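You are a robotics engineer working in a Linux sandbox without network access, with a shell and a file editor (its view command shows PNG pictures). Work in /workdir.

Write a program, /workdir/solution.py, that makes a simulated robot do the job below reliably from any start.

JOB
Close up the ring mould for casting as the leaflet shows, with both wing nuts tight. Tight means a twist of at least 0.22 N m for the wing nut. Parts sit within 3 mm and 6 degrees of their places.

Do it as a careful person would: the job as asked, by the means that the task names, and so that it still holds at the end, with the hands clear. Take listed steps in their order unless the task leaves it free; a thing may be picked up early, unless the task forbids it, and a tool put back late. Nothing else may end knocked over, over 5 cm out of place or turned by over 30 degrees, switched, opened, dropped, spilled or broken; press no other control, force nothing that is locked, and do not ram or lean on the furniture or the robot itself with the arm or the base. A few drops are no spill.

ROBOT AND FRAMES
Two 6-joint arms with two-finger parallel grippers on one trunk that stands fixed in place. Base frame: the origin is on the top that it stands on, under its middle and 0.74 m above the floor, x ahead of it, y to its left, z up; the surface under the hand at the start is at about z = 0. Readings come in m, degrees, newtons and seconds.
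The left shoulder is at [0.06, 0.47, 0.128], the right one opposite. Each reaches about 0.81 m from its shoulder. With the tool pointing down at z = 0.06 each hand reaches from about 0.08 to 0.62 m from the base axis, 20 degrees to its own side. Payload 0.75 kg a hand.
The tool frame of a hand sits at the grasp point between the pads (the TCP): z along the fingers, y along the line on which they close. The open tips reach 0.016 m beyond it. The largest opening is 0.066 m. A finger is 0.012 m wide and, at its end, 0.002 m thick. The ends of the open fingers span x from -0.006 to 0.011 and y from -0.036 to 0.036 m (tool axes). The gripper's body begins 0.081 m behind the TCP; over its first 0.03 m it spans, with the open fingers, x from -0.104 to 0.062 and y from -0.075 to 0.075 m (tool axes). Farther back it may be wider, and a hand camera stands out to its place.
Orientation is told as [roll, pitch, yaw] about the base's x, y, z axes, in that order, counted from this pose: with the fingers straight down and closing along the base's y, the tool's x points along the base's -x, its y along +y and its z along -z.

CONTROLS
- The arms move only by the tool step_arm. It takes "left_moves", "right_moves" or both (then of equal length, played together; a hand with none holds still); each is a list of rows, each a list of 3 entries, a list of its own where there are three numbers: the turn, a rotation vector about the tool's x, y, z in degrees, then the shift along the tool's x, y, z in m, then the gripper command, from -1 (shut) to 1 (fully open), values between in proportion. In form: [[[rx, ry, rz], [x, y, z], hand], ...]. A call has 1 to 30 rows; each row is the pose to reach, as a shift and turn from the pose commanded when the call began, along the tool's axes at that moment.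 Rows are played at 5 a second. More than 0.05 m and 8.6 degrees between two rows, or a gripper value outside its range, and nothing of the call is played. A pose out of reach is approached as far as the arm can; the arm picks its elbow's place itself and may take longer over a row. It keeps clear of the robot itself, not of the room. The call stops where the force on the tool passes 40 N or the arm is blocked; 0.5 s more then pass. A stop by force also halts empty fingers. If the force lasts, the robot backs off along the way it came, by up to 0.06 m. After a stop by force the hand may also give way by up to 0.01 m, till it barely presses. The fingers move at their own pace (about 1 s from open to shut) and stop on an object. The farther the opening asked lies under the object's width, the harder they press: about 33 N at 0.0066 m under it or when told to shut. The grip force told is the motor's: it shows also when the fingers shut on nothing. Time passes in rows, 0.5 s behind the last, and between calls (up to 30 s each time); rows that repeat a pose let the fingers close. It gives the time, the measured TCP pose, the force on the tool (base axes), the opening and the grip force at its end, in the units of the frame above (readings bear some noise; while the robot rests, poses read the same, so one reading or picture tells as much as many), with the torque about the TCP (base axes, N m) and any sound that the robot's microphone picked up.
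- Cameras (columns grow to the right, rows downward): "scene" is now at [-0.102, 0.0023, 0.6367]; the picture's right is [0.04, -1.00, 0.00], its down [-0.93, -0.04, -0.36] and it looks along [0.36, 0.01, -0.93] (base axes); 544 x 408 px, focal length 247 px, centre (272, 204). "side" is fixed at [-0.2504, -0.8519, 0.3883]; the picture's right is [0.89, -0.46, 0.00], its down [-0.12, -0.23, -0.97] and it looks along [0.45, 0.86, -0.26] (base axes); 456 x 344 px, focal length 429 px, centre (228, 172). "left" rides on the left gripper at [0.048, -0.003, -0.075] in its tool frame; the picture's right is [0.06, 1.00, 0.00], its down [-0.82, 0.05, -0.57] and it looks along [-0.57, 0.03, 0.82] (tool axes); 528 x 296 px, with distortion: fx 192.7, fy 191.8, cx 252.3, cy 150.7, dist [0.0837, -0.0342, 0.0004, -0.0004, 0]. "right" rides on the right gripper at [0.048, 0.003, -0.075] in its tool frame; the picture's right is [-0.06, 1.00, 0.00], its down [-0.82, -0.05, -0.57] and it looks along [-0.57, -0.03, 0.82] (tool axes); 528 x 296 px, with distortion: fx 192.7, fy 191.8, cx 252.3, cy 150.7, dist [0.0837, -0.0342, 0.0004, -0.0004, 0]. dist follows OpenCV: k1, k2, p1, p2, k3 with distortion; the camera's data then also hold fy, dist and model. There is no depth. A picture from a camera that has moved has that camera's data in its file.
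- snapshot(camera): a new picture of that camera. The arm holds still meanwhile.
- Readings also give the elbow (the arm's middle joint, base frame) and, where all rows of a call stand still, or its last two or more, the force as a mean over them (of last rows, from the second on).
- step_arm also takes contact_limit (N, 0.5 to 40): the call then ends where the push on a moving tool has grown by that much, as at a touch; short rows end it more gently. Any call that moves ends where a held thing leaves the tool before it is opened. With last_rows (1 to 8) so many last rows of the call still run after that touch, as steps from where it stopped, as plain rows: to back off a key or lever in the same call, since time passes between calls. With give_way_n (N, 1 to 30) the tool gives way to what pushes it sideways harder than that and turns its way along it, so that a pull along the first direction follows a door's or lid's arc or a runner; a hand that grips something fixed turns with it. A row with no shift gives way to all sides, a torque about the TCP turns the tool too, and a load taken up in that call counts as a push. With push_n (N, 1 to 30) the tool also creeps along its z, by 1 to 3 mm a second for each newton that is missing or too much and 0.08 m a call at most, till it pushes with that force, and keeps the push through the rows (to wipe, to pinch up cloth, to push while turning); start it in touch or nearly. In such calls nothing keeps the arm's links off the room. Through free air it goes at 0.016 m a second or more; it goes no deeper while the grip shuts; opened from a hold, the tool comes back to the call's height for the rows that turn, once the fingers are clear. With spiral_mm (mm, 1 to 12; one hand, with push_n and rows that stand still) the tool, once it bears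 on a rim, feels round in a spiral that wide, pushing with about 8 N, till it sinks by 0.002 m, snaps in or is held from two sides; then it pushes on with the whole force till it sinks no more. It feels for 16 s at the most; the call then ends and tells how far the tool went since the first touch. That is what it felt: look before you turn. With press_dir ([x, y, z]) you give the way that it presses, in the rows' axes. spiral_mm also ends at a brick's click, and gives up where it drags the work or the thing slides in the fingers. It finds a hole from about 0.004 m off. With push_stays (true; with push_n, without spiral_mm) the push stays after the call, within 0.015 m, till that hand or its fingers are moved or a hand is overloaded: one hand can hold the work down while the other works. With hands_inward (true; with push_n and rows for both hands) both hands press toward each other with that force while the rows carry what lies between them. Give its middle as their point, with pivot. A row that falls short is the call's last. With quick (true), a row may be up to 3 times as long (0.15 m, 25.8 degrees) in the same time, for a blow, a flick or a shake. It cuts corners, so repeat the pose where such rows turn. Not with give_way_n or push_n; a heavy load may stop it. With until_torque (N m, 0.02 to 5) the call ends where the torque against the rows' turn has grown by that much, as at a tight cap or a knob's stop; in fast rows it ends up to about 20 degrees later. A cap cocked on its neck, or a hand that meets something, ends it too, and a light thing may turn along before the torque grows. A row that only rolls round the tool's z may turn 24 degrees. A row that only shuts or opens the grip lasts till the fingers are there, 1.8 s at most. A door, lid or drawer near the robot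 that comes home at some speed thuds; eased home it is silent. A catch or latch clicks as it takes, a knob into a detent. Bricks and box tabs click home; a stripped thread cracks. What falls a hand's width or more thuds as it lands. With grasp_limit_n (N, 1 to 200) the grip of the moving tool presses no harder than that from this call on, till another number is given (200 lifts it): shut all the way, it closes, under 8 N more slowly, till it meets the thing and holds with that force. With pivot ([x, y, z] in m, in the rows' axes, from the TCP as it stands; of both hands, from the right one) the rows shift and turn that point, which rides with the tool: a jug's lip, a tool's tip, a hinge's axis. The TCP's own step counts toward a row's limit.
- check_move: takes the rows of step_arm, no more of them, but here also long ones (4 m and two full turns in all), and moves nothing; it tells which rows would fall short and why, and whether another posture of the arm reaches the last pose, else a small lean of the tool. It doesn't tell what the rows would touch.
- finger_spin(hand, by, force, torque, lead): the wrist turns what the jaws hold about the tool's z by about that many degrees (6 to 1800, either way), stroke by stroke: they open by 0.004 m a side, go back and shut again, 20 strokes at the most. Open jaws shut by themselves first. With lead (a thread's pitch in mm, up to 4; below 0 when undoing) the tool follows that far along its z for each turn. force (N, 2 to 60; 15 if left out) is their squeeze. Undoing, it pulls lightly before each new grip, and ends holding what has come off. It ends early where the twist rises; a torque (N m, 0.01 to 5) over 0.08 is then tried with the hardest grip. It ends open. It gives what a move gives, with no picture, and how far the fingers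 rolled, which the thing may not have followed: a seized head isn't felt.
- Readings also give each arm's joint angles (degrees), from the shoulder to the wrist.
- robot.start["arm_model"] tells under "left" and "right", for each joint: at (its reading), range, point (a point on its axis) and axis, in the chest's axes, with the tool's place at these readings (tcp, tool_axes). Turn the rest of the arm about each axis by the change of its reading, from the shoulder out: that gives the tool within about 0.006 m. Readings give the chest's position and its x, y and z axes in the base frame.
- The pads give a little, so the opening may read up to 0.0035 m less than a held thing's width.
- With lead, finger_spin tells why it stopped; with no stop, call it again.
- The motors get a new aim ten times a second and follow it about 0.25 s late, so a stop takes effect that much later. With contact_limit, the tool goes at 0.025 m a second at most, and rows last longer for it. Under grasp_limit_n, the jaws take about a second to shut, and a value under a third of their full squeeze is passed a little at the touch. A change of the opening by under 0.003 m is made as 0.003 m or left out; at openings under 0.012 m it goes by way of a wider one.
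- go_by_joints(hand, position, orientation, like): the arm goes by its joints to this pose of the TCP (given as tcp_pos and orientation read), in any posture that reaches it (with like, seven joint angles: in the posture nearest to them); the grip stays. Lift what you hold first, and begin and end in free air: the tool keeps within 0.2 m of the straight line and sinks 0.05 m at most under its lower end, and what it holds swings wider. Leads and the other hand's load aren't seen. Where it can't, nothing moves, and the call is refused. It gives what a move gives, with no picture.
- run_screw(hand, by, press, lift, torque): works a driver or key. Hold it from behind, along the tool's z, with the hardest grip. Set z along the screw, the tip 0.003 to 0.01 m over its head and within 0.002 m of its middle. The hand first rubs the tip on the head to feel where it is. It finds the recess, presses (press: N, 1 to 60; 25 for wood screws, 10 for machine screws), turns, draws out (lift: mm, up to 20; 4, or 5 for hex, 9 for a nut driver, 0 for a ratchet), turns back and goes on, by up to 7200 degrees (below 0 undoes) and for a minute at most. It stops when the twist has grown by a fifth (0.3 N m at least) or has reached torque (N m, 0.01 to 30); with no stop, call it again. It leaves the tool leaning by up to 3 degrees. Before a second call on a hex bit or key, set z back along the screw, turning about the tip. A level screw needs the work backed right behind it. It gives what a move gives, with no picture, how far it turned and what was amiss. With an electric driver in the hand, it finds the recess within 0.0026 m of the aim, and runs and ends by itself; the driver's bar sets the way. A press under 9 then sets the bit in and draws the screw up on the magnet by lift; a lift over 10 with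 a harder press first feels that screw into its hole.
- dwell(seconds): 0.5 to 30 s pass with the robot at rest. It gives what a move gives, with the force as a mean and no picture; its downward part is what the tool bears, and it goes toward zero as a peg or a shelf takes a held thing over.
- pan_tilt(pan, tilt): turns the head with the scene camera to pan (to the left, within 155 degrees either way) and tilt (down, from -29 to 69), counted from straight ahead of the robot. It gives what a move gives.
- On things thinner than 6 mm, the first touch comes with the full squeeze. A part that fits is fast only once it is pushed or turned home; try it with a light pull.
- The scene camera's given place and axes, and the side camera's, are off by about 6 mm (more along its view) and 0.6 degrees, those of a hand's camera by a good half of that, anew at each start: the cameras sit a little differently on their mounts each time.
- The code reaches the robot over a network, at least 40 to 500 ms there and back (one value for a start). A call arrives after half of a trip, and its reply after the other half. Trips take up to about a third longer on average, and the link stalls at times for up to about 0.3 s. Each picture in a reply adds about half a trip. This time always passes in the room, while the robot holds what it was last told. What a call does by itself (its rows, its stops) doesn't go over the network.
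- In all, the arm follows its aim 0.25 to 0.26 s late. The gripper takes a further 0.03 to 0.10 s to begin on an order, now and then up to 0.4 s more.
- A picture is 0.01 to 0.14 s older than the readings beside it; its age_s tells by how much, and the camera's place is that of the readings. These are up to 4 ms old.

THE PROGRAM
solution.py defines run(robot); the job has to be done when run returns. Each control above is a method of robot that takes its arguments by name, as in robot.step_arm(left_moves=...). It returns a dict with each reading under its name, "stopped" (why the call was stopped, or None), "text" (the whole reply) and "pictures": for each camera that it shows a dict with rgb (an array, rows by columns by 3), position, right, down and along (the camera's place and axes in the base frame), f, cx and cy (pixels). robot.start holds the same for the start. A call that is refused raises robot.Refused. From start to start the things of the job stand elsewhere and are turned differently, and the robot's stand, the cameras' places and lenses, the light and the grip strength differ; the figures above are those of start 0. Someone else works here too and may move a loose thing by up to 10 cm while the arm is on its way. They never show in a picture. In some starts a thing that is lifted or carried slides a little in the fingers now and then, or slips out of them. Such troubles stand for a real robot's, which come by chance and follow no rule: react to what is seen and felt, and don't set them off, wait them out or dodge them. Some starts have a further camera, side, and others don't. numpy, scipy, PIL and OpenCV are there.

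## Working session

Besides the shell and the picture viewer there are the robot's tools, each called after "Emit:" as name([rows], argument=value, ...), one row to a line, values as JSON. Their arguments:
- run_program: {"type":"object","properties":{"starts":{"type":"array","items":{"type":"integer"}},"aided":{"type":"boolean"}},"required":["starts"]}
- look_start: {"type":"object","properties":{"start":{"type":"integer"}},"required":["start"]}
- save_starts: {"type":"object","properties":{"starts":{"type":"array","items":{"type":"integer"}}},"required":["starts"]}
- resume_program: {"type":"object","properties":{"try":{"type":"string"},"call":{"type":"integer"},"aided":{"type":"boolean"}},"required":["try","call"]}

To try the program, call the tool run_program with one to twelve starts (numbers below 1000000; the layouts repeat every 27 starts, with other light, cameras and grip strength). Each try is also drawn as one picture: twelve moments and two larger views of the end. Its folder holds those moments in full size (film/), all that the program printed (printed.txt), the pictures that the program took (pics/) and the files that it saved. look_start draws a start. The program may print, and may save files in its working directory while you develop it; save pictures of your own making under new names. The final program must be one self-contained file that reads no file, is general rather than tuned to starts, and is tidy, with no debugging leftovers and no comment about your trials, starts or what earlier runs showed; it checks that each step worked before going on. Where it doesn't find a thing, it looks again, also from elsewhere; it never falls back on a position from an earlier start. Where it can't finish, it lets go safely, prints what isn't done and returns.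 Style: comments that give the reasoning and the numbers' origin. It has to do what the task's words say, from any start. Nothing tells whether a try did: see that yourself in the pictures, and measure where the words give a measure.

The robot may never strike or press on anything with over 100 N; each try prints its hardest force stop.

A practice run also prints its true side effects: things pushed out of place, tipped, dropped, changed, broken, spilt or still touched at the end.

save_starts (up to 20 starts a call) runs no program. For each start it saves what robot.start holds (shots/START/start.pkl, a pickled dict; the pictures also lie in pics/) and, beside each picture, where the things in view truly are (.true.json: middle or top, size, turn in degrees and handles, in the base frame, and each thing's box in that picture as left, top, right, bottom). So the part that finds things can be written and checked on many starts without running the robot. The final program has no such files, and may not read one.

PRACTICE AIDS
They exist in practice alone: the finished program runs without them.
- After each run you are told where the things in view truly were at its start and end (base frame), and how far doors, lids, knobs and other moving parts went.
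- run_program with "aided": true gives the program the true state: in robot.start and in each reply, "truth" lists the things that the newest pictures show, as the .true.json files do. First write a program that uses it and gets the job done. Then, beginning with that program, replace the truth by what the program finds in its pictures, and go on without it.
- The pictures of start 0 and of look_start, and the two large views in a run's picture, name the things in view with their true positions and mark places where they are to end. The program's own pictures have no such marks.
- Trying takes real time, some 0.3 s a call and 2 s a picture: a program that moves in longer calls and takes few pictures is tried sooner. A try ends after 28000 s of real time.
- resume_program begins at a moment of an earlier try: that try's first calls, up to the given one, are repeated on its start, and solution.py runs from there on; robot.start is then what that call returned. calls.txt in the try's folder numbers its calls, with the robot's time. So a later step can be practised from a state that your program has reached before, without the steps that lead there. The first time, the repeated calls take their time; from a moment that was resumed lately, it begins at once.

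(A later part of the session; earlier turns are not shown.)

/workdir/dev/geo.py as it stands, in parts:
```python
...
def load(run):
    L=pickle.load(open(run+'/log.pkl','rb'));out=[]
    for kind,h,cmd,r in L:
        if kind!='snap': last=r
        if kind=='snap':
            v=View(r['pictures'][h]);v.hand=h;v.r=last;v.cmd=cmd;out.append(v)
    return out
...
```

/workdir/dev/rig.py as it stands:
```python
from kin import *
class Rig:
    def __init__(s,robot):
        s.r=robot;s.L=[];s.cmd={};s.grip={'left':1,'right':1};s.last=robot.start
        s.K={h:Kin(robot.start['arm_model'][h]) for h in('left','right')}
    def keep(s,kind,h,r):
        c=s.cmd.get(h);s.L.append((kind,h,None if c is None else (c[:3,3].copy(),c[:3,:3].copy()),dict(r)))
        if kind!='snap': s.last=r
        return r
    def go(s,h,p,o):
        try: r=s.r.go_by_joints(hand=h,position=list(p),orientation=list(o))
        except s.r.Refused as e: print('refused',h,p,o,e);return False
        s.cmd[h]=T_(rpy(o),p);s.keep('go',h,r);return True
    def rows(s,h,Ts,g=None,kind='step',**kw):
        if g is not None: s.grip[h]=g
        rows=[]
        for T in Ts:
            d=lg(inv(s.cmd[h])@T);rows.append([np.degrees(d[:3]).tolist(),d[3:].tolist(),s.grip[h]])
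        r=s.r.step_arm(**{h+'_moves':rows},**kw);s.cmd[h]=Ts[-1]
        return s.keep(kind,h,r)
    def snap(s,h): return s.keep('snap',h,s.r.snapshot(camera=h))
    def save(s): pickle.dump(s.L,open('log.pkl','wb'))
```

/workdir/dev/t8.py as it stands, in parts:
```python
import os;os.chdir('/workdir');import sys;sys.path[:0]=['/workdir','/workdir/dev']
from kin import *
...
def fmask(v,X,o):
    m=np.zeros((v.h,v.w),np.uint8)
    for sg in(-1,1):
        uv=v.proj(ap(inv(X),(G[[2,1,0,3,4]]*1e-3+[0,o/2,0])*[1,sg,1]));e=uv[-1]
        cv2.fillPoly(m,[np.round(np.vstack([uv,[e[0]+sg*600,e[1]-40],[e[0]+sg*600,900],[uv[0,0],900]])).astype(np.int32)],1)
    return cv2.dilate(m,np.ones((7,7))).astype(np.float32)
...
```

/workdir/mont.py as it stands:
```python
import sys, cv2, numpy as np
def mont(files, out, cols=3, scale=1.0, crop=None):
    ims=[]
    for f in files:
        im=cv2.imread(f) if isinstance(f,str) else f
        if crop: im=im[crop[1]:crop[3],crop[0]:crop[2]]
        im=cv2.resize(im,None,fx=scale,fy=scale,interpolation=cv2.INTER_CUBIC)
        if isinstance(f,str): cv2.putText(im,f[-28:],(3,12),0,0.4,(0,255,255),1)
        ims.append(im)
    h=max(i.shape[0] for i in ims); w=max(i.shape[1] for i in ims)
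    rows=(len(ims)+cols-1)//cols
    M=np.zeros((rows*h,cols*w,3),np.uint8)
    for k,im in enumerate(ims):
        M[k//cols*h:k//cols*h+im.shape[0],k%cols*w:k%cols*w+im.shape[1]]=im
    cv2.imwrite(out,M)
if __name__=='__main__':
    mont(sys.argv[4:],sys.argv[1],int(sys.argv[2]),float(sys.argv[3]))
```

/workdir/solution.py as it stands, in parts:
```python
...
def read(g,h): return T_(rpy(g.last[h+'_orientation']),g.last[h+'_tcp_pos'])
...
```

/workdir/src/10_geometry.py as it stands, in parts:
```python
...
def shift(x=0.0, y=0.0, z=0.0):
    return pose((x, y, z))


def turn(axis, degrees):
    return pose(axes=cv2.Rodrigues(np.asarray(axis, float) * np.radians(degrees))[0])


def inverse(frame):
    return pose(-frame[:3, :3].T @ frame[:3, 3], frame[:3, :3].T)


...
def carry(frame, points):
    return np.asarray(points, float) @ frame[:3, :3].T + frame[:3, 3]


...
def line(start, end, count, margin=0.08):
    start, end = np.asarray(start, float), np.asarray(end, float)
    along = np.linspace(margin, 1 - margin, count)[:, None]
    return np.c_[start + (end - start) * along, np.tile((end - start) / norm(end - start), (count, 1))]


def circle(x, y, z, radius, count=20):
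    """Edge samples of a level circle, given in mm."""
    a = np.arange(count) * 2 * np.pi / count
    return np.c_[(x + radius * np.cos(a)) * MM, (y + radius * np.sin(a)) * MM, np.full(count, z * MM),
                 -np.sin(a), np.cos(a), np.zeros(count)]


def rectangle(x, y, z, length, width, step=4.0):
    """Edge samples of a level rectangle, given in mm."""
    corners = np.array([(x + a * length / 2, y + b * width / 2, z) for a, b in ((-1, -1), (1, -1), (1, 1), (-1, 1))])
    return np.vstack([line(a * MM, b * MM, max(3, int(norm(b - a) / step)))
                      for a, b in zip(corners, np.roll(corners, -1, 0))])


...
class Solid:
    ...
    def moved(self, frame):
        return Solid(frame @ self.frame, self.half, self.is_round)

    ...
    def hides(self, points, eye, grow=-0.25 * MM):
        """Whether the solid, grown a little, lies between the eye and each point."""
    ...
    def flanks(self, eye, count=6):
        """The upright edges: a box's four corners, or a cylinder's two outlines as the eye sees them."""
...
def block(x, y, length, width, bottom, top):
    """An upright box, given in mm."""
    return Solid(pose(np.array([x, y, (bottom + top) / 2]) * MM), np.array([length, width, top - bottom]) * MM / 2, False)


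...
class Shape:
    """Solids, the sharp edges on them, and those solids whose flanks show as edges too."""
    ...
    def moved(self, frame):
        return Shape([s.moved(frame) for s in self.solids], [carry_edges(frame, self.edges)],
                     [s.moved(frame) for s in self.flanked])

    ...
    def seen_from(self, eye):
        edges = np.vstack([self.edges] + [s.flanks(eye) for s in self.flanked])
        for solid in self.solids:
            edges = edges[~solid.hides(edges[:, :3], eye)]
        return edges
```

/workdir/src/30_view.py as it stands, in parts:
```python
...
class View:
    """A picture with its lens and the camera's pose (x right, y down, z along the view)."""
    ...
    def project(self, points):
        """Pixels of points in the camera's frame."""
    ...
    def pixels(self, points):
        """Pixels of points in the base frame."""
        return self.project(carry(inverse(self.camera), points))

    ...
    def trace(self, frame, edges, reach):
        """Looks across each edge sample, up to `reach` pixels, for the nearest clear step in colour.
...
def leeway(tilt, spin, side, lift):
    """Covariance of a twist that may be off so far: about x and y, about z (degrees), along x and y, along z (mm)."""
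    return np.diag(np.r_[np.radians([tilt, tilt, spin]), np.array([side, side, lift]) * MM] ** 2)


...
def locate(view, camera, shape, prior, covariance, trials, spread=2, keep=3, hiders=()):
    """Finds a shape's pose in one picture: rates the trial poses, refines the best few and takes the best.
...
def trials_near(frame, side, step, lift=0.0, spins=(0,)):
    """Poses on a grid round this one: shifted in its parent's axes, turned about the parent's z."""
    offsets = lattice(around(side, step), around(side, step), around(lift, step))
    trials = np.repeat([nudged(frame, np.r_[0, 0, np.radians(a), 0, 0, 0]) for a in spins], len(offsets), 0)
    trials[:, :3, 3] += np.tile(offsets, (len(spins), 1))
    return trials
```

```bash
cd /workdir; cat > build.py <<'E'
import glob,sys
src=''.join(open(f).read() for f in sorted(glob.glob('/workdir/src/*.py')))
open('/workdir/dev/lib.py','w').write(src)
if len(sys.argv)>1:
    open('/workdir/solution.py','w').write(src+''.join('\n\n'+open('/workdir/dev/'+f+'.py').read() for f in sys.argv[1:] if f!='final'))
E
python3 build.py
cat > dev/tools.py <<'E'
import os,sys,pickle,glob;os.chdir('/workdir');sys.path[:0]=['/workdir','/workdir/dev']
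from lib import *
from mont import mont
np.set_printoptions(precision=2,suppress=True,linewidth=170)
def show(v,items,box=None,size=400,gamma=0.7,text=None):
    if box is None:
        uv=np.vstack([i[0] for i in items]);c=(uv.min(0)+uv.max(0))/2;r=max((uv.max(0)-uv.min(0)).max()/2+8,16);box=(c[0]-r,c[1]-r,2*r,2*r)
    if box=='all': box=(0,0,v.width,v.height)
    S=size/box[2];im=(255*(v.rgb[...,::-1]/255.)**gamma).astype(np.uint8)
    im=cv2.warpAffine(im,np.array([[S,0,-S*box[0]],[0,S,-S*box[1]]],float),(size,int(round(box[3]*S))),flags=cv2.INTER_CUBIC)
    for uv,col in items:
        for u in (uv-box[:2])*S:
            if np.all(abs(u)<3000): cv2.circle(im,(int(u[0]*8),int(u[1]*8)),9,col,-1,cv2.LINE_AA,3)
    if text: cv2.putText(im,str(text),(3,14),0,0.45,(0,255,255),1)
    return im
def over(v,shape,frame,col=(0,0,255),camera=None):
    camera=v.camera if camera is None else camera
    e=shape.seen_from(carry(inverse(frame),camera[:3,3]));return v.project(carry(inverse(camera)@frame,e[:,:3])),col
E
cat > dev/t11.py <<'E'
from tools import *
import t8,geo
from scipy.optimize import least_squares
V0,M=pickle.load(open('dev/cal4.pkl','rb'));Ts,_=pickle.load(open('dev/fit4.pkl','rb'))
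V=[]
for o in V0[1:]:
    v=View(dict(rgb=o.rgb,position=o.C[:3,3],right=o.C[:3,0],down=o.C[:3,1],along=o.C[:3,2],f=o.f[0],fy=o.f[1],cx=o.c[0],cy=o.c[1],dist=o.dist));v.blind=t8.fmask(o,o.X,0.066);V.append(v)
W=V[0:10]+V[17:28]
for v,T in zip(W,Ts): v.camera=M@inverse(T)
def fitgeo(name,make,g,views,frame,free=0.001,reaches=(5,4,3,2,2),fix=()):
    keys=list(g);x=np.array([g[k] for k in keys],float);x0=x.copy();Fs=[frame]*len(views)
    for R in reaches:
        sh=make(**dict(zip(keys,x)));E=[]
        for v,F in zip(views,Fs):
            eye=carry(inverse(F),v.camera[:3,3]);al=np.vstack([sh.edges]+[s.flanks(eye) for s in sh.flanked]);vis=np.ones(len(al),bool)
            for s in sh.solids: vis&=~s.hides(al[:,:3],eye)
            p,px,ac=v.trace(inverse(v.camera)@F,al[vis],R);E.append((eye,[np.abs(al[:,:3]-q).sum(1).argmin() for q in p],px,ac))
        def f(y):
            sh=make(**dict(zip(keys,y[:len(x)])));out=[(y[:len(x)]-x0)*[50 if k in fix else 0.05 for k in keys]]
            for i,(v,(eye,k,px,ac)) in enumerate(zip(views,E)):
                d=y[len(x)+3*i:][:3];al=np.vstack([sh.edges]+[s.flanks(eye) for s in sh.flanked])
                out+=[((v.pixels(carry(frame@shift(*d*MM),al[k,:3]))-px)*ac).sum(1),d*MM/free*0.5]
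            return np.concatenate(out)
        s=least_squares(f,np.r_[x,np.concatenate([(inverse(frame)@F)[:3,3]*1e3 for F in Fs])],loss='cauchy',f_scale=max(R/4,.4),max_nfev=25);x=s.x[:len(x)]
        Fs=[frame@shift(*s.x[len(x)+3*i:][:3]*MM) for i in range(len(views))]
    print(name,{k:round(float(a),2) for k,a in zip(keys,x)},'med',np.median(abs(s.fun)).round(2))
    sh=make(**dict(zip(keys,x)));return [show(v,[over(v,sh,F)],size=380) for v,F in zip(views,Fs)]
ims=[]
def stud(y,h,r,R): return Shape([rod(0,y,R,0,h-6),rod(0,y,r,0,h)],[circle(0,y,h,r,12),circle(0,y,0,R,12)],[rod(0,y,R,0,h-6)])
ims+=fitgeo('stud',stud,dict(y=-80,h=26,r=3,R=4),[V[k] for k in(1,2,3,4,5,9,21,23,24)],M,free=1e-4)[1:5]
def upper(x,y,a,t,R,H,r,hx,hy,hr,sy,sr,wl,ww,wx,wy):
    return Shape([block(0,0,106,192,0,t),rod(0,0,R,0,H)],[rectangle(0,0,t,106,192,6),rectangle(0,0,0,106,192,6),circle(0,0,H,R),circle(0,0,H,r)]+[c for s in(-1,1) for c in(circle(s*hx,s*hy,t,hr,12),circle(0,s*sy,t,sr,12))]+[rectangle(i*wx,j*wy,t,ww,wl,3) if 0 else np.vstack([line(np.array([i*wx+p*ww/2,j*wy+q*wl/2,t])*MM,np.array([i*wx-q*ww/2,j*wy+p*wl/2,t])*MM,6) for p,q in((1,1),(-1,1),(-1,-1),(1,-1))]) for i in(-1,1) for j in(-1,1)]).moved(shift(x*MM,y*MM)@turn(Z,a))
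F=shift(.268,-.31,0)@turn(Z,-7);sh=upper(0,0,0,12,16,34,8,37,79,5.3,80,4.5,40,18,28,35)
for k in(10,11,12,13):
    ft=locate(V[k],V[k].camera,sh,F,leeway(.3,2,5,1),trials_near(F,.008,.002));print((inverse(F)@ft.frame)[:3,3]*1e3,ft.share)
ims+=fitgeo('upper',upper,dict(x=0,y=0,a=0,t=10,R=16,H=34,r=8,hx=37,hy=79,hr=5.3,sy=80,sr=4.5,wl=40,ww=18,wx=28,wy=35),V[10:14],F,fix=('H',))
def bush(x,y,R,r,H,hs,rs): return Shape([rod(x,y,R,hs,H),rod(x,y,rs,0,hs)],[circle(x,y,H,R),circle(x,y,H,r),circle(x,y,hs,R),circle(x,y,0,rs,12)],[rod(x,y,R,hs,H),rod(x,y,rs,0,hs)])
ims+=fitgeo('bush',bush,dict(x=0,y=0,R=16,r=13,H=40,hs=12,rs=8),[V[k] for k in(29,31)],shift(.015,.159),fix=('H','R'))
def nut(x,y,R,r,H): return Shape([rod(x,y,R,0,H)],[circle(x,y,H,R),circle(x,y,H,r,12)])
ims+=fitgeo('nut',nut,dict(x=0,y=0,R=7,r=4,H=11),[V[k] for k in(14,15)],shift(.01,-.197),free=3e-4)
def washer(x,y,R,r,H): return Shape([rod(x,y,R,0,H)],[circle(x,y,H,R),circle(x,y,H,r,12),circle(x,y,0,R)])
ims+=fitgeo('washer',washer,dict(x=0,y=0,R=12,r=4.5,H=5),[V[k] for k in(16,1,4)],shift(.272,.017),fix=('H',))[:2]
def pin(x,y,r,H): return Shape([rod(x,y,5,1,H-1)],[circle(x,y,H,r,12)],[rod(x,y,5,1,H-1)])
ims+=fitgeo('pin',pin,dict(x=0,y=0,r=4,H=32),[V[k] for k in(28,31)],shift(.086,.254),fix=('H',))
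mont(ims,'v/a.png',4)
E
time python3 dev/t11.py
```

```text
stud {'y': -79.04, 'h': 24.46, 'r': 2.99, 'R': 3.88} med 0.22
[ 1.95 -2.72  0.51] 0.5431472081218274
[ 2.19 -2.02  0.81] 0.6258064516129033
[ 1.83 -2.38  0.71] 0.5902777777777778
[ 1.47 -2.35  0.8 ] 0.6653696498054474
upper {'x': 1.91, 'y': -2.3, 'a': -0.11, 't': 13.04, 'R': 16.79, 'H': 34.0, 'r': 8.82, 'hx': 36.91, 'hy': 78.67, 'hr': 4.97, 'sy': 78.82, 'sr': 4.43, 'wl': 38.59, 'ww': 16.69, 'wx': 27.9, 'wy': 34.9} med 0.11
bush {'x': 0.55, 'y': -3.6, 'R': 16.0, 'r': 15.57, 'H': 40.0, 'hs': 14.09, 'rs': 7.39} med 0.28
nut {'x': 1.26, 'y': -0.55, 'R': 5.74, 'r': 5.64, 'H': 10.6} med 0.5
washer {'x': 2.52, 'y': -1.94, 'R': 12.2, 'r': 8.81, 'H': 5.0} med 0.34
pin {'x': 3.24, 'y': -1.87, 'r': 3.59, 'H': 32.0} med 0.16
real	0m7.368s
user	0m9.184s
sys	0m0.468s
```

View /workdir/v/a.png

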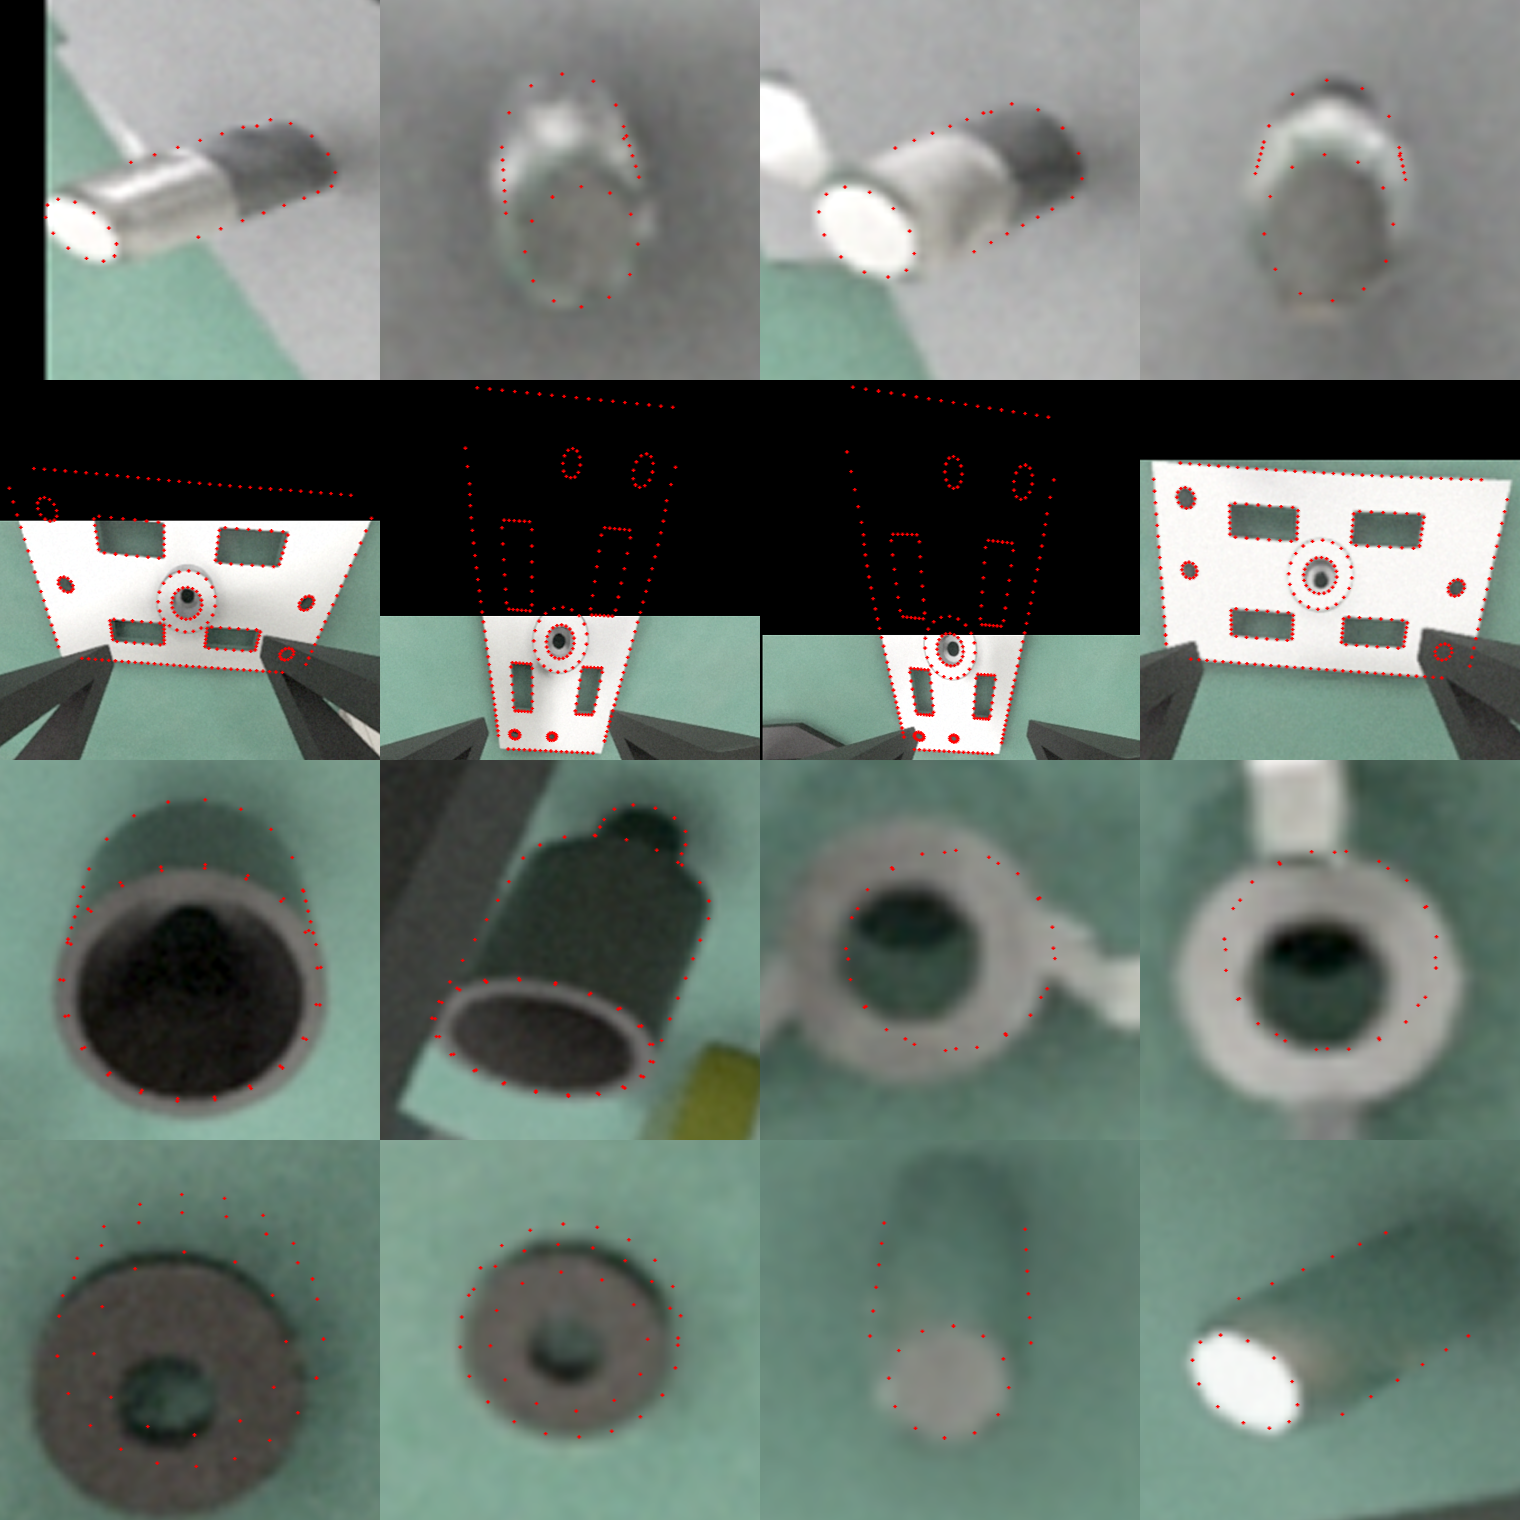

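```bash
cd /workdir; ls; ls src dev runs; cat build.py; cat src/00_head.py src/10_geometry.py
```

```text
build.py
dev
lay.py
mont.py
pics
runs
shots
solution.py
src
start0
v
dev:
__pycache__
cal4.pkl
cal6.pkl
fit4.pkl
geo.py
kin.py
lib.py
rig.py
t1.py
t10.py
t11.py
t2.py
t3.py
t4.py
t5.py
t6.py
t7.py
t8.py
t9.py
tools.py

runs:
003_start0
004_start0
005_start0
006_start1
006_start2
006_start3

src:
00_head.py
10_geometry.py
30_view.py
import glob,sys
src=''.join(open(f).read() for f in sorted(glob.glob('/workdir/src/*.py')))
open('/workdir/dev/lib.py','w').write(src)
if len(sys.argv)>1:
    open('/workdir/solution.py','w').write(src+''.join('\n\n'+open('/workdir/dev/'+f+'.py').read() for f in sys.argv[1:] if f!='final'))
"""Close up the ring mould."""

import itertools
from typing import NamedTuple

import cv2
import numpy as np
from numpy.linalg import norm
from scipy.ndimage import gaussian_filter1d
from scipy.spatial.transform import Rotation


# ---------------------------------------------------------------- rigid poses
# A pose is a 4 x 4 matrix. Lengths are in m; angles are in degrees unless they belong to a
# twist (rotation vector and shift, six numbers) or to a vector of joint angles.

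MM = 1e-3
X, Y, Z = np.eye(3)
FINGERS_DOWN = np.diag([-1.0, 1.0, -1.0])  # the tool's axes at orientation [0, 0, 0]


def pose(place=(0, 0, 0), axes=None):
    out = np.eye(4)
    out[:3, 3] = place
    if axes is not None:
        out[:3, :3] = axes
    return out


def shift(x=0.0, y=0.0, z=0.0):
    return pose((x, y, z))


def turn(axis, degrees):
    return pose(axes=cv2.Rodrigues(np.asarray(axis, float) * np.radians(degrees))[0])


def inverse(frame):
    return pose(-frame[:3, :3].T @ frame[:3, 3], frame[:3, :3].T)


def from_twist(twist):
    return pose(twist[3:], cv2.Rodrigues(np.array(twist[:3], float))[0])


def to_twist(frame):
    return np.r_[Rotation.from_matrix(frame[:3, :3]).as_rotvec(), frame[:3, 3]]


def gap_between(start, end):
    """The turn and the shift that lead from one pose to another, in the base's axes."""
    return np.r_[Rotation.from_matrix(end[:3, :3] @ start[:3, :3].T).as_rotvec(), end[:3, 3] - start[:3, 3]]


def nudged(frame, twist):
    """The pose turned about its own origin and shifted, both in the base's axes."""
    return pose(frame[:3, 3] + twist[3:], from_twist(twist)[:3, :3] @ frame[:3, :3])


def carry(frame, points):
    return np.asarray(points, float) @ frame[:3, :3].T + frame[:3, 3]


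def squared_up(axes):
    u, _, vt = np.linalg.svd(axes)
    return u @ vt


def hand_pose(place, yaw=0.0, pitch=0.0, roll=0.0):
    """A tool pose, leaning about its own y and x before it is yawed."""
    return pose(place, Rotation.from_euler("xyz", [roll, pitch, yaw], degrees=True).as_matrix() @ FINGERS_DOWN)


def heading(frame):
    return np.degrees(np.arctan2(frame[1, 0], frame[0, 0]))


def angle_between(a, b):
    return np.degrees(np.arctan2(norm(np.cross(a, b)), np.dot(a, b)))


def wrapped(degrees, period=360.0):
    return (degrees + period / 2) % period - period / 2


def lattice(*axes):
    return np.stack(np.meshgrid(*axes, indexing="ij"), -1).reshape(-1, len(axes))


def around(reach, step):
    count = int(round(reach / step))
    return np.arange(-count, count + 1) * step


# ---------------------------------------------------------------- solids and their edges
# Every thing is a few boxes and cylinders. They tell which edges a camera can see, which pixels
# the thing covers and how far the hand is from it. An edge sample is a point and a direction.


def line(start, end, count, margin=0.08):
    start, end = np.asarray(start, float), np.asarray(end, float)
    along = np.linspace(margin, 1 - margin, count)[:, None]
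    return np.c_[start + (end - start) * along, np.tile((end - start) / norm(end - start), (count, 1))]


def circle(x, y, z, radius, count=20):
    """Edge samples of a level circle, given in mm."""
    a = np.arange(count) * 2 * np.pi / count
    return np.c_[(x + radius * np.cos(a)) * MM, (y + radius * np.sin(a)) * MM, np.full(count, z * MM),
                 -np.sin(a), np.cos(a), np.zeros(count)]


def rectangle(x, y, z, length, width, step=4.0):
    """Edge samples of a level rectangle, given in mm."""
    corners = np.array([(x + a * length / 2, y + b * width / 2, z) for a, b in ((-1, -1), (1, -1), (1, 1), (-1, 1))])
    return np.vstack([line(a * MM, b * MM, max(3, int(norm(b - a) / step)))
                      for a, b in zip(corners, np.roll(corners, -1, 0))])


def carry_edges(frame, edges):
    return np.c_[carry(frame, edges[:, :3]), edges[:, 3:] @ frame[:3, :3].T]


class Solid:
    """A box, or a cylinder along its z, by its middle's pose and its half sizes."""

    def __init__(self, frame, half, is_round):
        self.frame, self.half, self.is_round = frame, np.asarray(half, float), is_round

    def moved(self, frame):
        return Solid(frame @ self.frame, self.half, self.is_round)

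    def local(self, points):
        return (points - self.frame[:3, 3]) @ self.frame[:3, :3]

    def distance(self, points):
        """Signed distance of points from the surface."""
        p = np.abs(self.local(points))
        if self.is_round:
            out = np.stack([np.hypot(p[..., 0], p[..., 1]) - self.half[0], p[..., 2] - self.half[2]], -1)
        else:
            out = p - self.half
        return norm(np.maximum(out, 0), axis=-1) + np.minimum(out.max(-1), 0)

    def hides(self, points, eye, grow=-0.25 * MM):
        """Whether the solid, grown a little, lies between the eye and each point."""
        start = self.local(eye)
        way = self.local(points) - start
        way = np.where(np.abs(way) < 1e-9, 1e-9, way)
        half = self.half + grow
        low, high = (-half - start) / way, (half - start) / way
        enter, leave = np.minimum(low, high).max(1), np.maximum(low, high).min(1)
        if self.is_round:
            a, b = (way[:, :2] ** 2).sum(1), way[:, :2] @ start[:2]
            root = np.sqrt(np.maximum(b * b - a * (start[:2] @ start[:2] - half[0] ** 2), 0))
            enter, leave = np.maximum(enter, (-b - root) / a), np.minimum(leave, (-b + root) / a)
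        return np.maximum(enter, 0) < np.minimum(leave, 1)

    def flanks(self, eye, count=6):
        """The upright edges: a box's four corners, or a cylinder's two outlines as the eye sees them."""
        if self.is_round:
            x, y, _ = self.local(eye)
            spread = np.arccos(min(1.0, self.half[0] / max(np.hypot(x, y), 1e-9)))
            feet = [self.half[0] * np.array([np.cos(a), np.sin(a)]) for a in np.arctan2(y, x) + [-spread, spread]]
        else:
            feet = lattice([-1, 1], [-1, 1]) * self.half[:2]
        return carry_edges(self.frame, np.vstack([line([*f, -self.half[2]], [*f, self.half[2]], count, 0.15)
                                                  for f in feet]))


def block(x, y, length, width, bottom, top):
    """An upright box, given in mm."""
    return Solid(pose(np.array([x, y, (bottom + top) / 2]) * MM), np.array([length, width, top - bottom]) * MM / 2, False)


def rod(x, y, radius, bottom, top):
    """An upright cylinder, given in mm."""
    return Solid(pose(np.array([x, y, (bottom + top) / 2]) * MM), np.array([radius, radius, (top - bottom) / 2]) * MM, True)


class Shape:
    """Solids, the sharp edges on them, and those solids whose flanks show as edges too."""

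    def __init__(self, solids, edges, flanked=()):
        self.solids, self.edges, self.flanked = list(solids), np.vstack(edges), list(flanked)

    def moved(self, frame):
        return Shape([s.moved(frame) for s in self.solids], [carry_edges(frame, self.edges)],
                     [s.moved(frame) for s in self.flanked])

    def __add__(self, other):
        return Shape(self.solids + other.solids, [self.edges, other.edges], self.flanked + other.flanked)

    def seen_from(self, eye):
        edges = np.vstack([self.edges] + [s.flanks(eye) for s in self.flanked])
        for solid in self.solids:
            edges = edges[~solid.hides(edges[:, :3], eye)]
        return edges
```

```bash
cd /workdir; cat src/30_view.py; cat dev/tools.py mont.py lay.py
```

```text
# ---------------------------------------------------------------- pictures

TWIST_STEPS = [from_twist(row * 1e-5) for row in np.eye(6)]  # for numerical derivatives


class View:
    """A picture with its lens and the camera's pose (x right, y down, z along the view)."""

    def __init__(self, picture):
        self.rgb = picture["rgb"].astype(np.float32)
        self.height, self.width = self.rgb.shape[:2]
        self.camera = pose(picture["position"], squared_up(np.c_[picture["right"], picture["down"], picture["along"]]))
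        self.focal = np.array([picture["f"], picture.get("fy", picture["f"])])
        self.centre = np.array([picture["cx"], picture["cy"]])
        self.bend = np.array(picture.get("dist", np.zeros(5)), float)
        self.blind = np.zeros((self.height, self.width), np.float32)  # 1 where the robot is in the way
        self._evidence = {}

    def project(self, points):
        """Pixels of points in the camera's frame."""
        depth = np.maximum(points[..., 2], 1e-3)
        x, y = points[..., 0] / depth, points[..., 1] / depth
        r2 = np.minimum(x * x + y * y, 2.6)  # beyond the picture's corners the polynomial folds back
        k1, k2, p1, p2, _ = self.bend
        scale = 1 + k1 * r2 + k2 * r2 * r2
        return np.stack([x * scale + 2 * p1 * x * y + p2 * (r2 + 2 * x * x),
                         y * scale + 2 * p2 * x * y + p1 * (r2 + 2 * y * y)], -1) * self.focal + self.centre

    def pixels(self, points):
        """Pixels of points in the base frame."""
        return self.project(carry(inverse(self.camera), points))

    def on_level(self, pixels, height):
        """Where the rays of these pixels meet a level plane."""
        pixels = np.asarray(pixels, float).reshape(-1, 2)
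        rays = np.c_[(pixels - self.centre) / self.focal, np.ones(len(pixels))]
        for _ in range(10):
            rays[:, :2] += (pixels - self.project(rays)) / self.focal
        rays = rays @ self.camera[:3, :3].T
        return self.camera[:3, 3] + rays * ((height - self.camera[2, 3]) / rays[:, 2])[:, None]

    def sample(self, pixels, image=None):
        """Interpolated values at an array (rows, columns, 2) of pixels."""
        return cv2.remap(self.rgb if image is None else image, pixels.astype(np.float32), None, cv2.INTER_LINEAR,
                         borderMode=cv2.BORDER_REPLICATE)

    def shows(self, pixels):
        """Whether the pixels lie in the picture and off the robot."""
        u, v = np.round(np.clip(pixels, -1e4, 1e4)).astype(int).T
        inside = (u > 2) & (u < self.width - 3) & (v > 2) & (v < self.height - 3)
        return (inside & (self.blind[np.clip(v, 0, self.height - 1), np.clip(u, 0, self.width - 1)] < 0.5)).T

    def evidence(self, spread):
        """For eight directions, how clearly (0 to 1) such an edge passes within `spread` pixels."""
        if spread not in self._evidence:
            smooth = cv2.GaussianBlur(self.rgb, (0, 0), 0.8)
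            gx, gy = cv2.Sobel(smooth, -1, 1, 0) / 8, cv2.Sobel(smooth, -1, 0, 1) / 8
            xx, xy, yy = (gx * gx).sum(2), (gx * gy).sum(2), (gy * gy).sum(2)
            maps = []
            for a in np.arange(8) * np.pi / 8:
                c, s = np.cos(a), np.sin(a)
                across = np.sqrt(np.maximum(c * c * xx + 2 * c * s * xy + s * s * yy, 0))
                along = np.sqrt(np.maximum(s * s * xx - 2 * c * s * xy + c * c * yy, 0))
                # The grain gives about 1.5 grey levels a pixel; a faint true edge about 6.
                slope = np.maximum(across - 1.5 * along - 1.5, 0)
                strength = (slope / (slope + 6)).astype(np.float32)
                if spread:
                    disc = cv2.getStructuringElement(cv2.MORPH_ELLIPSE, (2 * spread + 1,) * 2)
                    strength = cv2.GaussianBlur(cv2.dilate(strength, disc), (0, 0), spread / 2)
                maps.append(strength)
            self._evidence[spread] = np.array(maps)
        return self._evidence[spread]

    def rate(self, frames, edges, spread=0, par=0.3):
        """How well the edges fit the picture at each of these poses in the camera's frame.

        Hidden samples count as `par`, which is taken off, so that they are neither gain nor loss.
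        """
        marks = []
        for chunk in np.array_split(np.asarray(frames), 1 + len(frames) * len(edges) // 300000):
            turned = chunk[:, :3, :3].transpose(0, 2, 1)
            points, ways = edges[:, :3] @ turned + chunk[:, None, :3, 3], edges[:, 3:] @ turned
            pixels = self.project(points)
            flat = ways[..., :2] * points[..., 2:] - points[..., :2] * ways[..., 2:]
            direction = np.round(np.arctan2(flat[..., 0], -flat[..., 1]) * 8 / np.pi).astype(int) % 8
            u = np.clip(np.round(pixels[..., 0]), 0, self.width - 1).astype(int)
            v = np.clip(np.round(pixels[..., 1]), 0, self.height - 1).astype(int)
            shown = self.shows(pixels) & (points[..., 2] > 0.02)
            marks.append(((self.evidence(spread)[direction, v, u] - par) * shown).mean(1))
        return np.concatenate(marks)

    def trace(self, frame, edges, reach):
        """Looks across each edge sample, up to `reach` pixels, for the nearest clear step in colour.

        Returns the samples' points that found one, the steps' pixels and the directions across.
        """
        points = carry(frame, edges[:, :3])
        pixels = self.project(points)
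        shown = self.shows(pixels) & (points[:, 2] > 0.02)
        edges, pixels = edges[shown], pixels[shown]
        if not len(edges):
            return np.zeros((0, 3)), np.zeros((0, 2)), np.zeros((0, 2))
        along = self.project(carry(frame, edges[:, :3] + 1e-4 * edges[:, 3:])) - pixels
        along /= norm(along, axis=1)[:, None] + 1e-12
        across = np.c_[along[:, 1], -along[:, 0]]
        steps = np.arange(-reach - 2, reach + 2.01, 0.5)
        path = pixels[:, None] + steps[None, :, None] * across[:, None]
        profile = sum(self.sample(path + k * along[:, None]) for k in (-1, 0, 1)) / 3
        slope = 2 * norm(gaussian_filter1d(profile, 1.4, axis=1, order=1, mode="nearest"), axis=2)
        middle = slope[:, 1:-1]
        is_peak = (middle >= slope[:, :-2]) & (middle > slope[:, 2:]) & (np.abs(steps[1:-1]) <= reach)
        merit = is_peak * np.sqrt(middle) * np.exp(-0.5 * (steps[1:-1] / reach) ** 2)
        rows, best = np.arange(len(edges)), merit.argmax(1) + 1
        before, top, after = slope[rows, best - 1], slope[rows, best], slope[rows, best + 1]
        offset = steps[best] + 0.25 * (before - after) / np.minimum(before - 2 * top + after, -1e-6)
        found = (merit.max(1) > 0) & (top > 4)
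        return edges[found, :3], (pixels + offset[:, None] * across)[found], across[found]


def leeway(tilt, spin, side, lift):
    """Covariance of a twist that may be off so far: about x and y, about z (degrees), along x and y, along z (mm)."""
    return np.diag(np.r_[np.radians([tilt, tilt, spin]), np.array([side, side, lift]) * MM] ** 2)


def refine(sights, start, prior, covariance, reaches=(4, 3, 2, 2)):
    """Fits a pose to the edges in one or more pictures, holding it near `prior` as firmly as `covariance` says.

    Each sight is (view, camera's pose, edge samples), the camera in the same frame as the pose.
    Returns the pose, the information that the pictures gave on it and the share of samples that agree.
    """
    frame, stiffness = start, np.linalg.inv(covariance)
    for reach in reaches:
        traced = [(view, inverse(camera), *view.trace(inverse(camera) @ frame, edges, reach))
                  for view, camera, edges in sights]

        def misses(trial):
            return np.concatenate([((view.project(carry(back @ trial, points)) - pixels) * across).sum(1)
                                   for view, back, points, pixels, across in traced])

        for _ in range(3):
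            miss = misses(frame)
            slopes = np.stack([(misses(frame @ step) - miss) / 1e-5 for step in TWIST_STEPS], 1)
            # A true edge lies within about half a pixel; Cauchy weights drop the others.
            weight = 4 / (1 + (miss / max(reach / 4, 0.4)) ** 2)
            information = slopes.T @ (slopes * weight[:, None])
            pull = slopes.T @ (weight * miss) + stiffness @ to_twist(inverse(prior) @ frame)
            frame = frame @ from_twist(-np.linalg.solve(information + stiffness, pull))
    shown = sum(view.shows(view.project(carry(inverse(camera) @ frame, edges[:, :3]))).sum()
                for view, camera, edges in sights)
    return frame, information, (np.abs(misses(frame)) < 0.7).sum() / max(shown, 12)


class Fit(NamedTuple):
    frame: np.ndarray
    information: np.ndarray
    share: float  # of the edge samples in view that lie on an edge of the picture
    mark: float  # see View.rate


def locate(view, camera, shape, prior, covariance, trials, spread=2, keep=3, hiders=()):
    """Finds a shape's pose in one picture: rates the trial poses, refines the best few and takes the best.

    `hiders` are other solids that may stand in the way, in the same frame as camera and poses.
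    """
    def edges_at(frame):
        edges = shape.seen_from(carry(inverse(frame), camera[:3, 3]))
        for solid in hiders:
            edges = edges[~solid.hides(carry(frame, edges[:, :3]), camera[:3, 3], 1.5 * MM)]
        return edges

    trials, back, fits = np.asarray(trials), inverse(camera), []
    probes = edges_at(prior)
    if len(probes) < 6:
        return Fit(prior, np.zeros((6, 6)), 0.0, -1.0)
    marks = view.rate(back @ trials, probes, spread)
    for _ in range(min(keep, len(trials))):
        best = trials[marks.argmax()]
        # The next trial has to differ from this one by some pixels.
        pixels = view.project(probes[::5, :3] @ (back @ trials)[:, :3, :3].transpose(0, 2, 1) + (back @ trials)[:, None, :3, 3])
        marks[norm(pixels - pixels[marks.argmax()], axis=2).mean(1) < 2 * spread] = -9
        edges = edges_at(best)
        if len(edges) >= 6:
            frame, information, share = refine([(view, camera, edges)], best, prior, covariance,
                                               (2 * spread, spread + 1, 2, 2))
            fits.append(Fit(frame, information, share, view.rate([back @ frame], edges)[0]))
    return max(fits, key=lambda fit: fit.mark, default=Fit(prior, np.zeros((6, 6)), 0.0, -1.0))


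def trials_near(frame, side, step, lift=0.0, spins=(0,)):
    """Poses on a grid round this one: shifted in its parent's axes, turned about the parent's z."""
    offsets = lattice(around(side, step), around(side, step), around(lift, step))
    trials = np.repeat([nudged(frame, np.r_[0, 0, np.radians(a), 0, 0, 0]) for a in spins], len(offsets), 0)
    trials[:, :3, 3] += np.tile(offsets, (len(spins), 1))
    return trials
import os,sys,pickle,glob;os.chdir('/workdir');sys.path[:0]=['/workdir','/workdir/dev']
from lib import *
from mont import mont
np.set_printoptions(precision=2,suppress=True,linewidth=170)
def show(v,items,box=None,size=400,gamma=0.7,text=None):
    if box is None:
        uv=np.vstack([i[0] for i in items]);c=(uv.min(0)+uv.max(0))/2;r=max((uv.max(0)-uv.min(0)).max()/2+8,16);box=(c[0]-r,c[1]-r,2*r,2*r)
    if box=='all': box=(0,0,v.width,v.height)
    S=size/box[2];im=(255*(v.rgb[...,::-1]/255.)**gamma).astype(np.uint8)
    im=cv2.warpAffine(im,np.array([[S,0,-S*box[0]],[0,S,-S*box[1]]],float),(size,int(round(box[3]*S))),flags=cv2.INTER_CUBIC)
    for uv,col in items:
        for u in (uv-box[:2])*S:
            if np.all(abs(u)<3000): cv2.circle(im,(int(u[0]*8),int(u[1]*8)),9,col,-1,cv2.LINE_AA,3)
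    if text: cv2.putText(im,str(text),(3,14),0,0.45,(0,255,255),1)
    return im
def over(v,shape,frame,col=(0,0,255),camera=None):
    camera=v.camera if camera is None else camera
    e=shape.seen_from(carry(inverse(frame),camera[:3,3]));return v.project(carry(inverse(camera)@frame,e[:,:3])),col
import sys, cv2, numpy as np
def mont(files, out, cols=3, scale=1.0, crop=None):
    ims=[]
    for f in files:
        im=cv2.imread(f) if isinstance(f,str) else f
        if crop: im=im[crop[1]:crop[3],crop[0]:crop[2]]
        im=cv2.resize(im,None,fx=scale,fy=scale,interpolation=cv2.INTER_CUBIC)
        if isinstance(f,str): cv2.putText(im,f[-28:],(3,12),0,0.4,(0,255,255),1)
        ims.append(im)
    h=max(i.shape[0] for i in ims); w=max(i.shape[1] for i in ims)
    rows=(len(ims)+cols-1)//cols
    M=np.zeros((rows*h,cols*w,3),np.uint8)
    for k,im in enumerate(ims):
        M[k//cols*h:k//cols*h+im.shape[0],k%cols*w:k%cols*w+im.shape[1]]=im
    cv2.imwrite(out,M)
if __name__=='__main__':
    mont(sys.argv[4:],sys.argv[1],int(sys.argv[2]),float(sys.argv[3]))
import json,glob,pickle,numpy as np
def things(i):
    out=[]
    for f in glob.glob('shots/%d/pics/*.true.json'%i):
        for t in json.load(open(f))['things']:
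            if not any(t['name']==o['name'] and np.allclose(t['centre'],o['centre'],atol=2e-3) for o in out): out.append(t)
    return out
if __name__=='__main__':
  names={}
  for i in range(27):
    T=things(i); d=pickle.load(open('shots/%d/start.pkl'%i,'rb'))
    for t in T: names.setdefault(t['name'],[]).append((i,t))
    print(i,d['head pan, tilt'],d['chest position'],d['pictures']['scene']['f'],d['pictures']['left']['f'],d['pictures']['right']['f'],d['left_tcp_pos'],d['right_tcp_pos'],list(d['pictures']))
  for n,L in names.items():
    C=np.array([t['centre'] for _,t in L])
    print(n,len(L),C.min(0),C.max(0),{tuple(t['size']) for _,t in L},{t['tilt'] for _,t in L}, {k for _,t in L for k in t})
```

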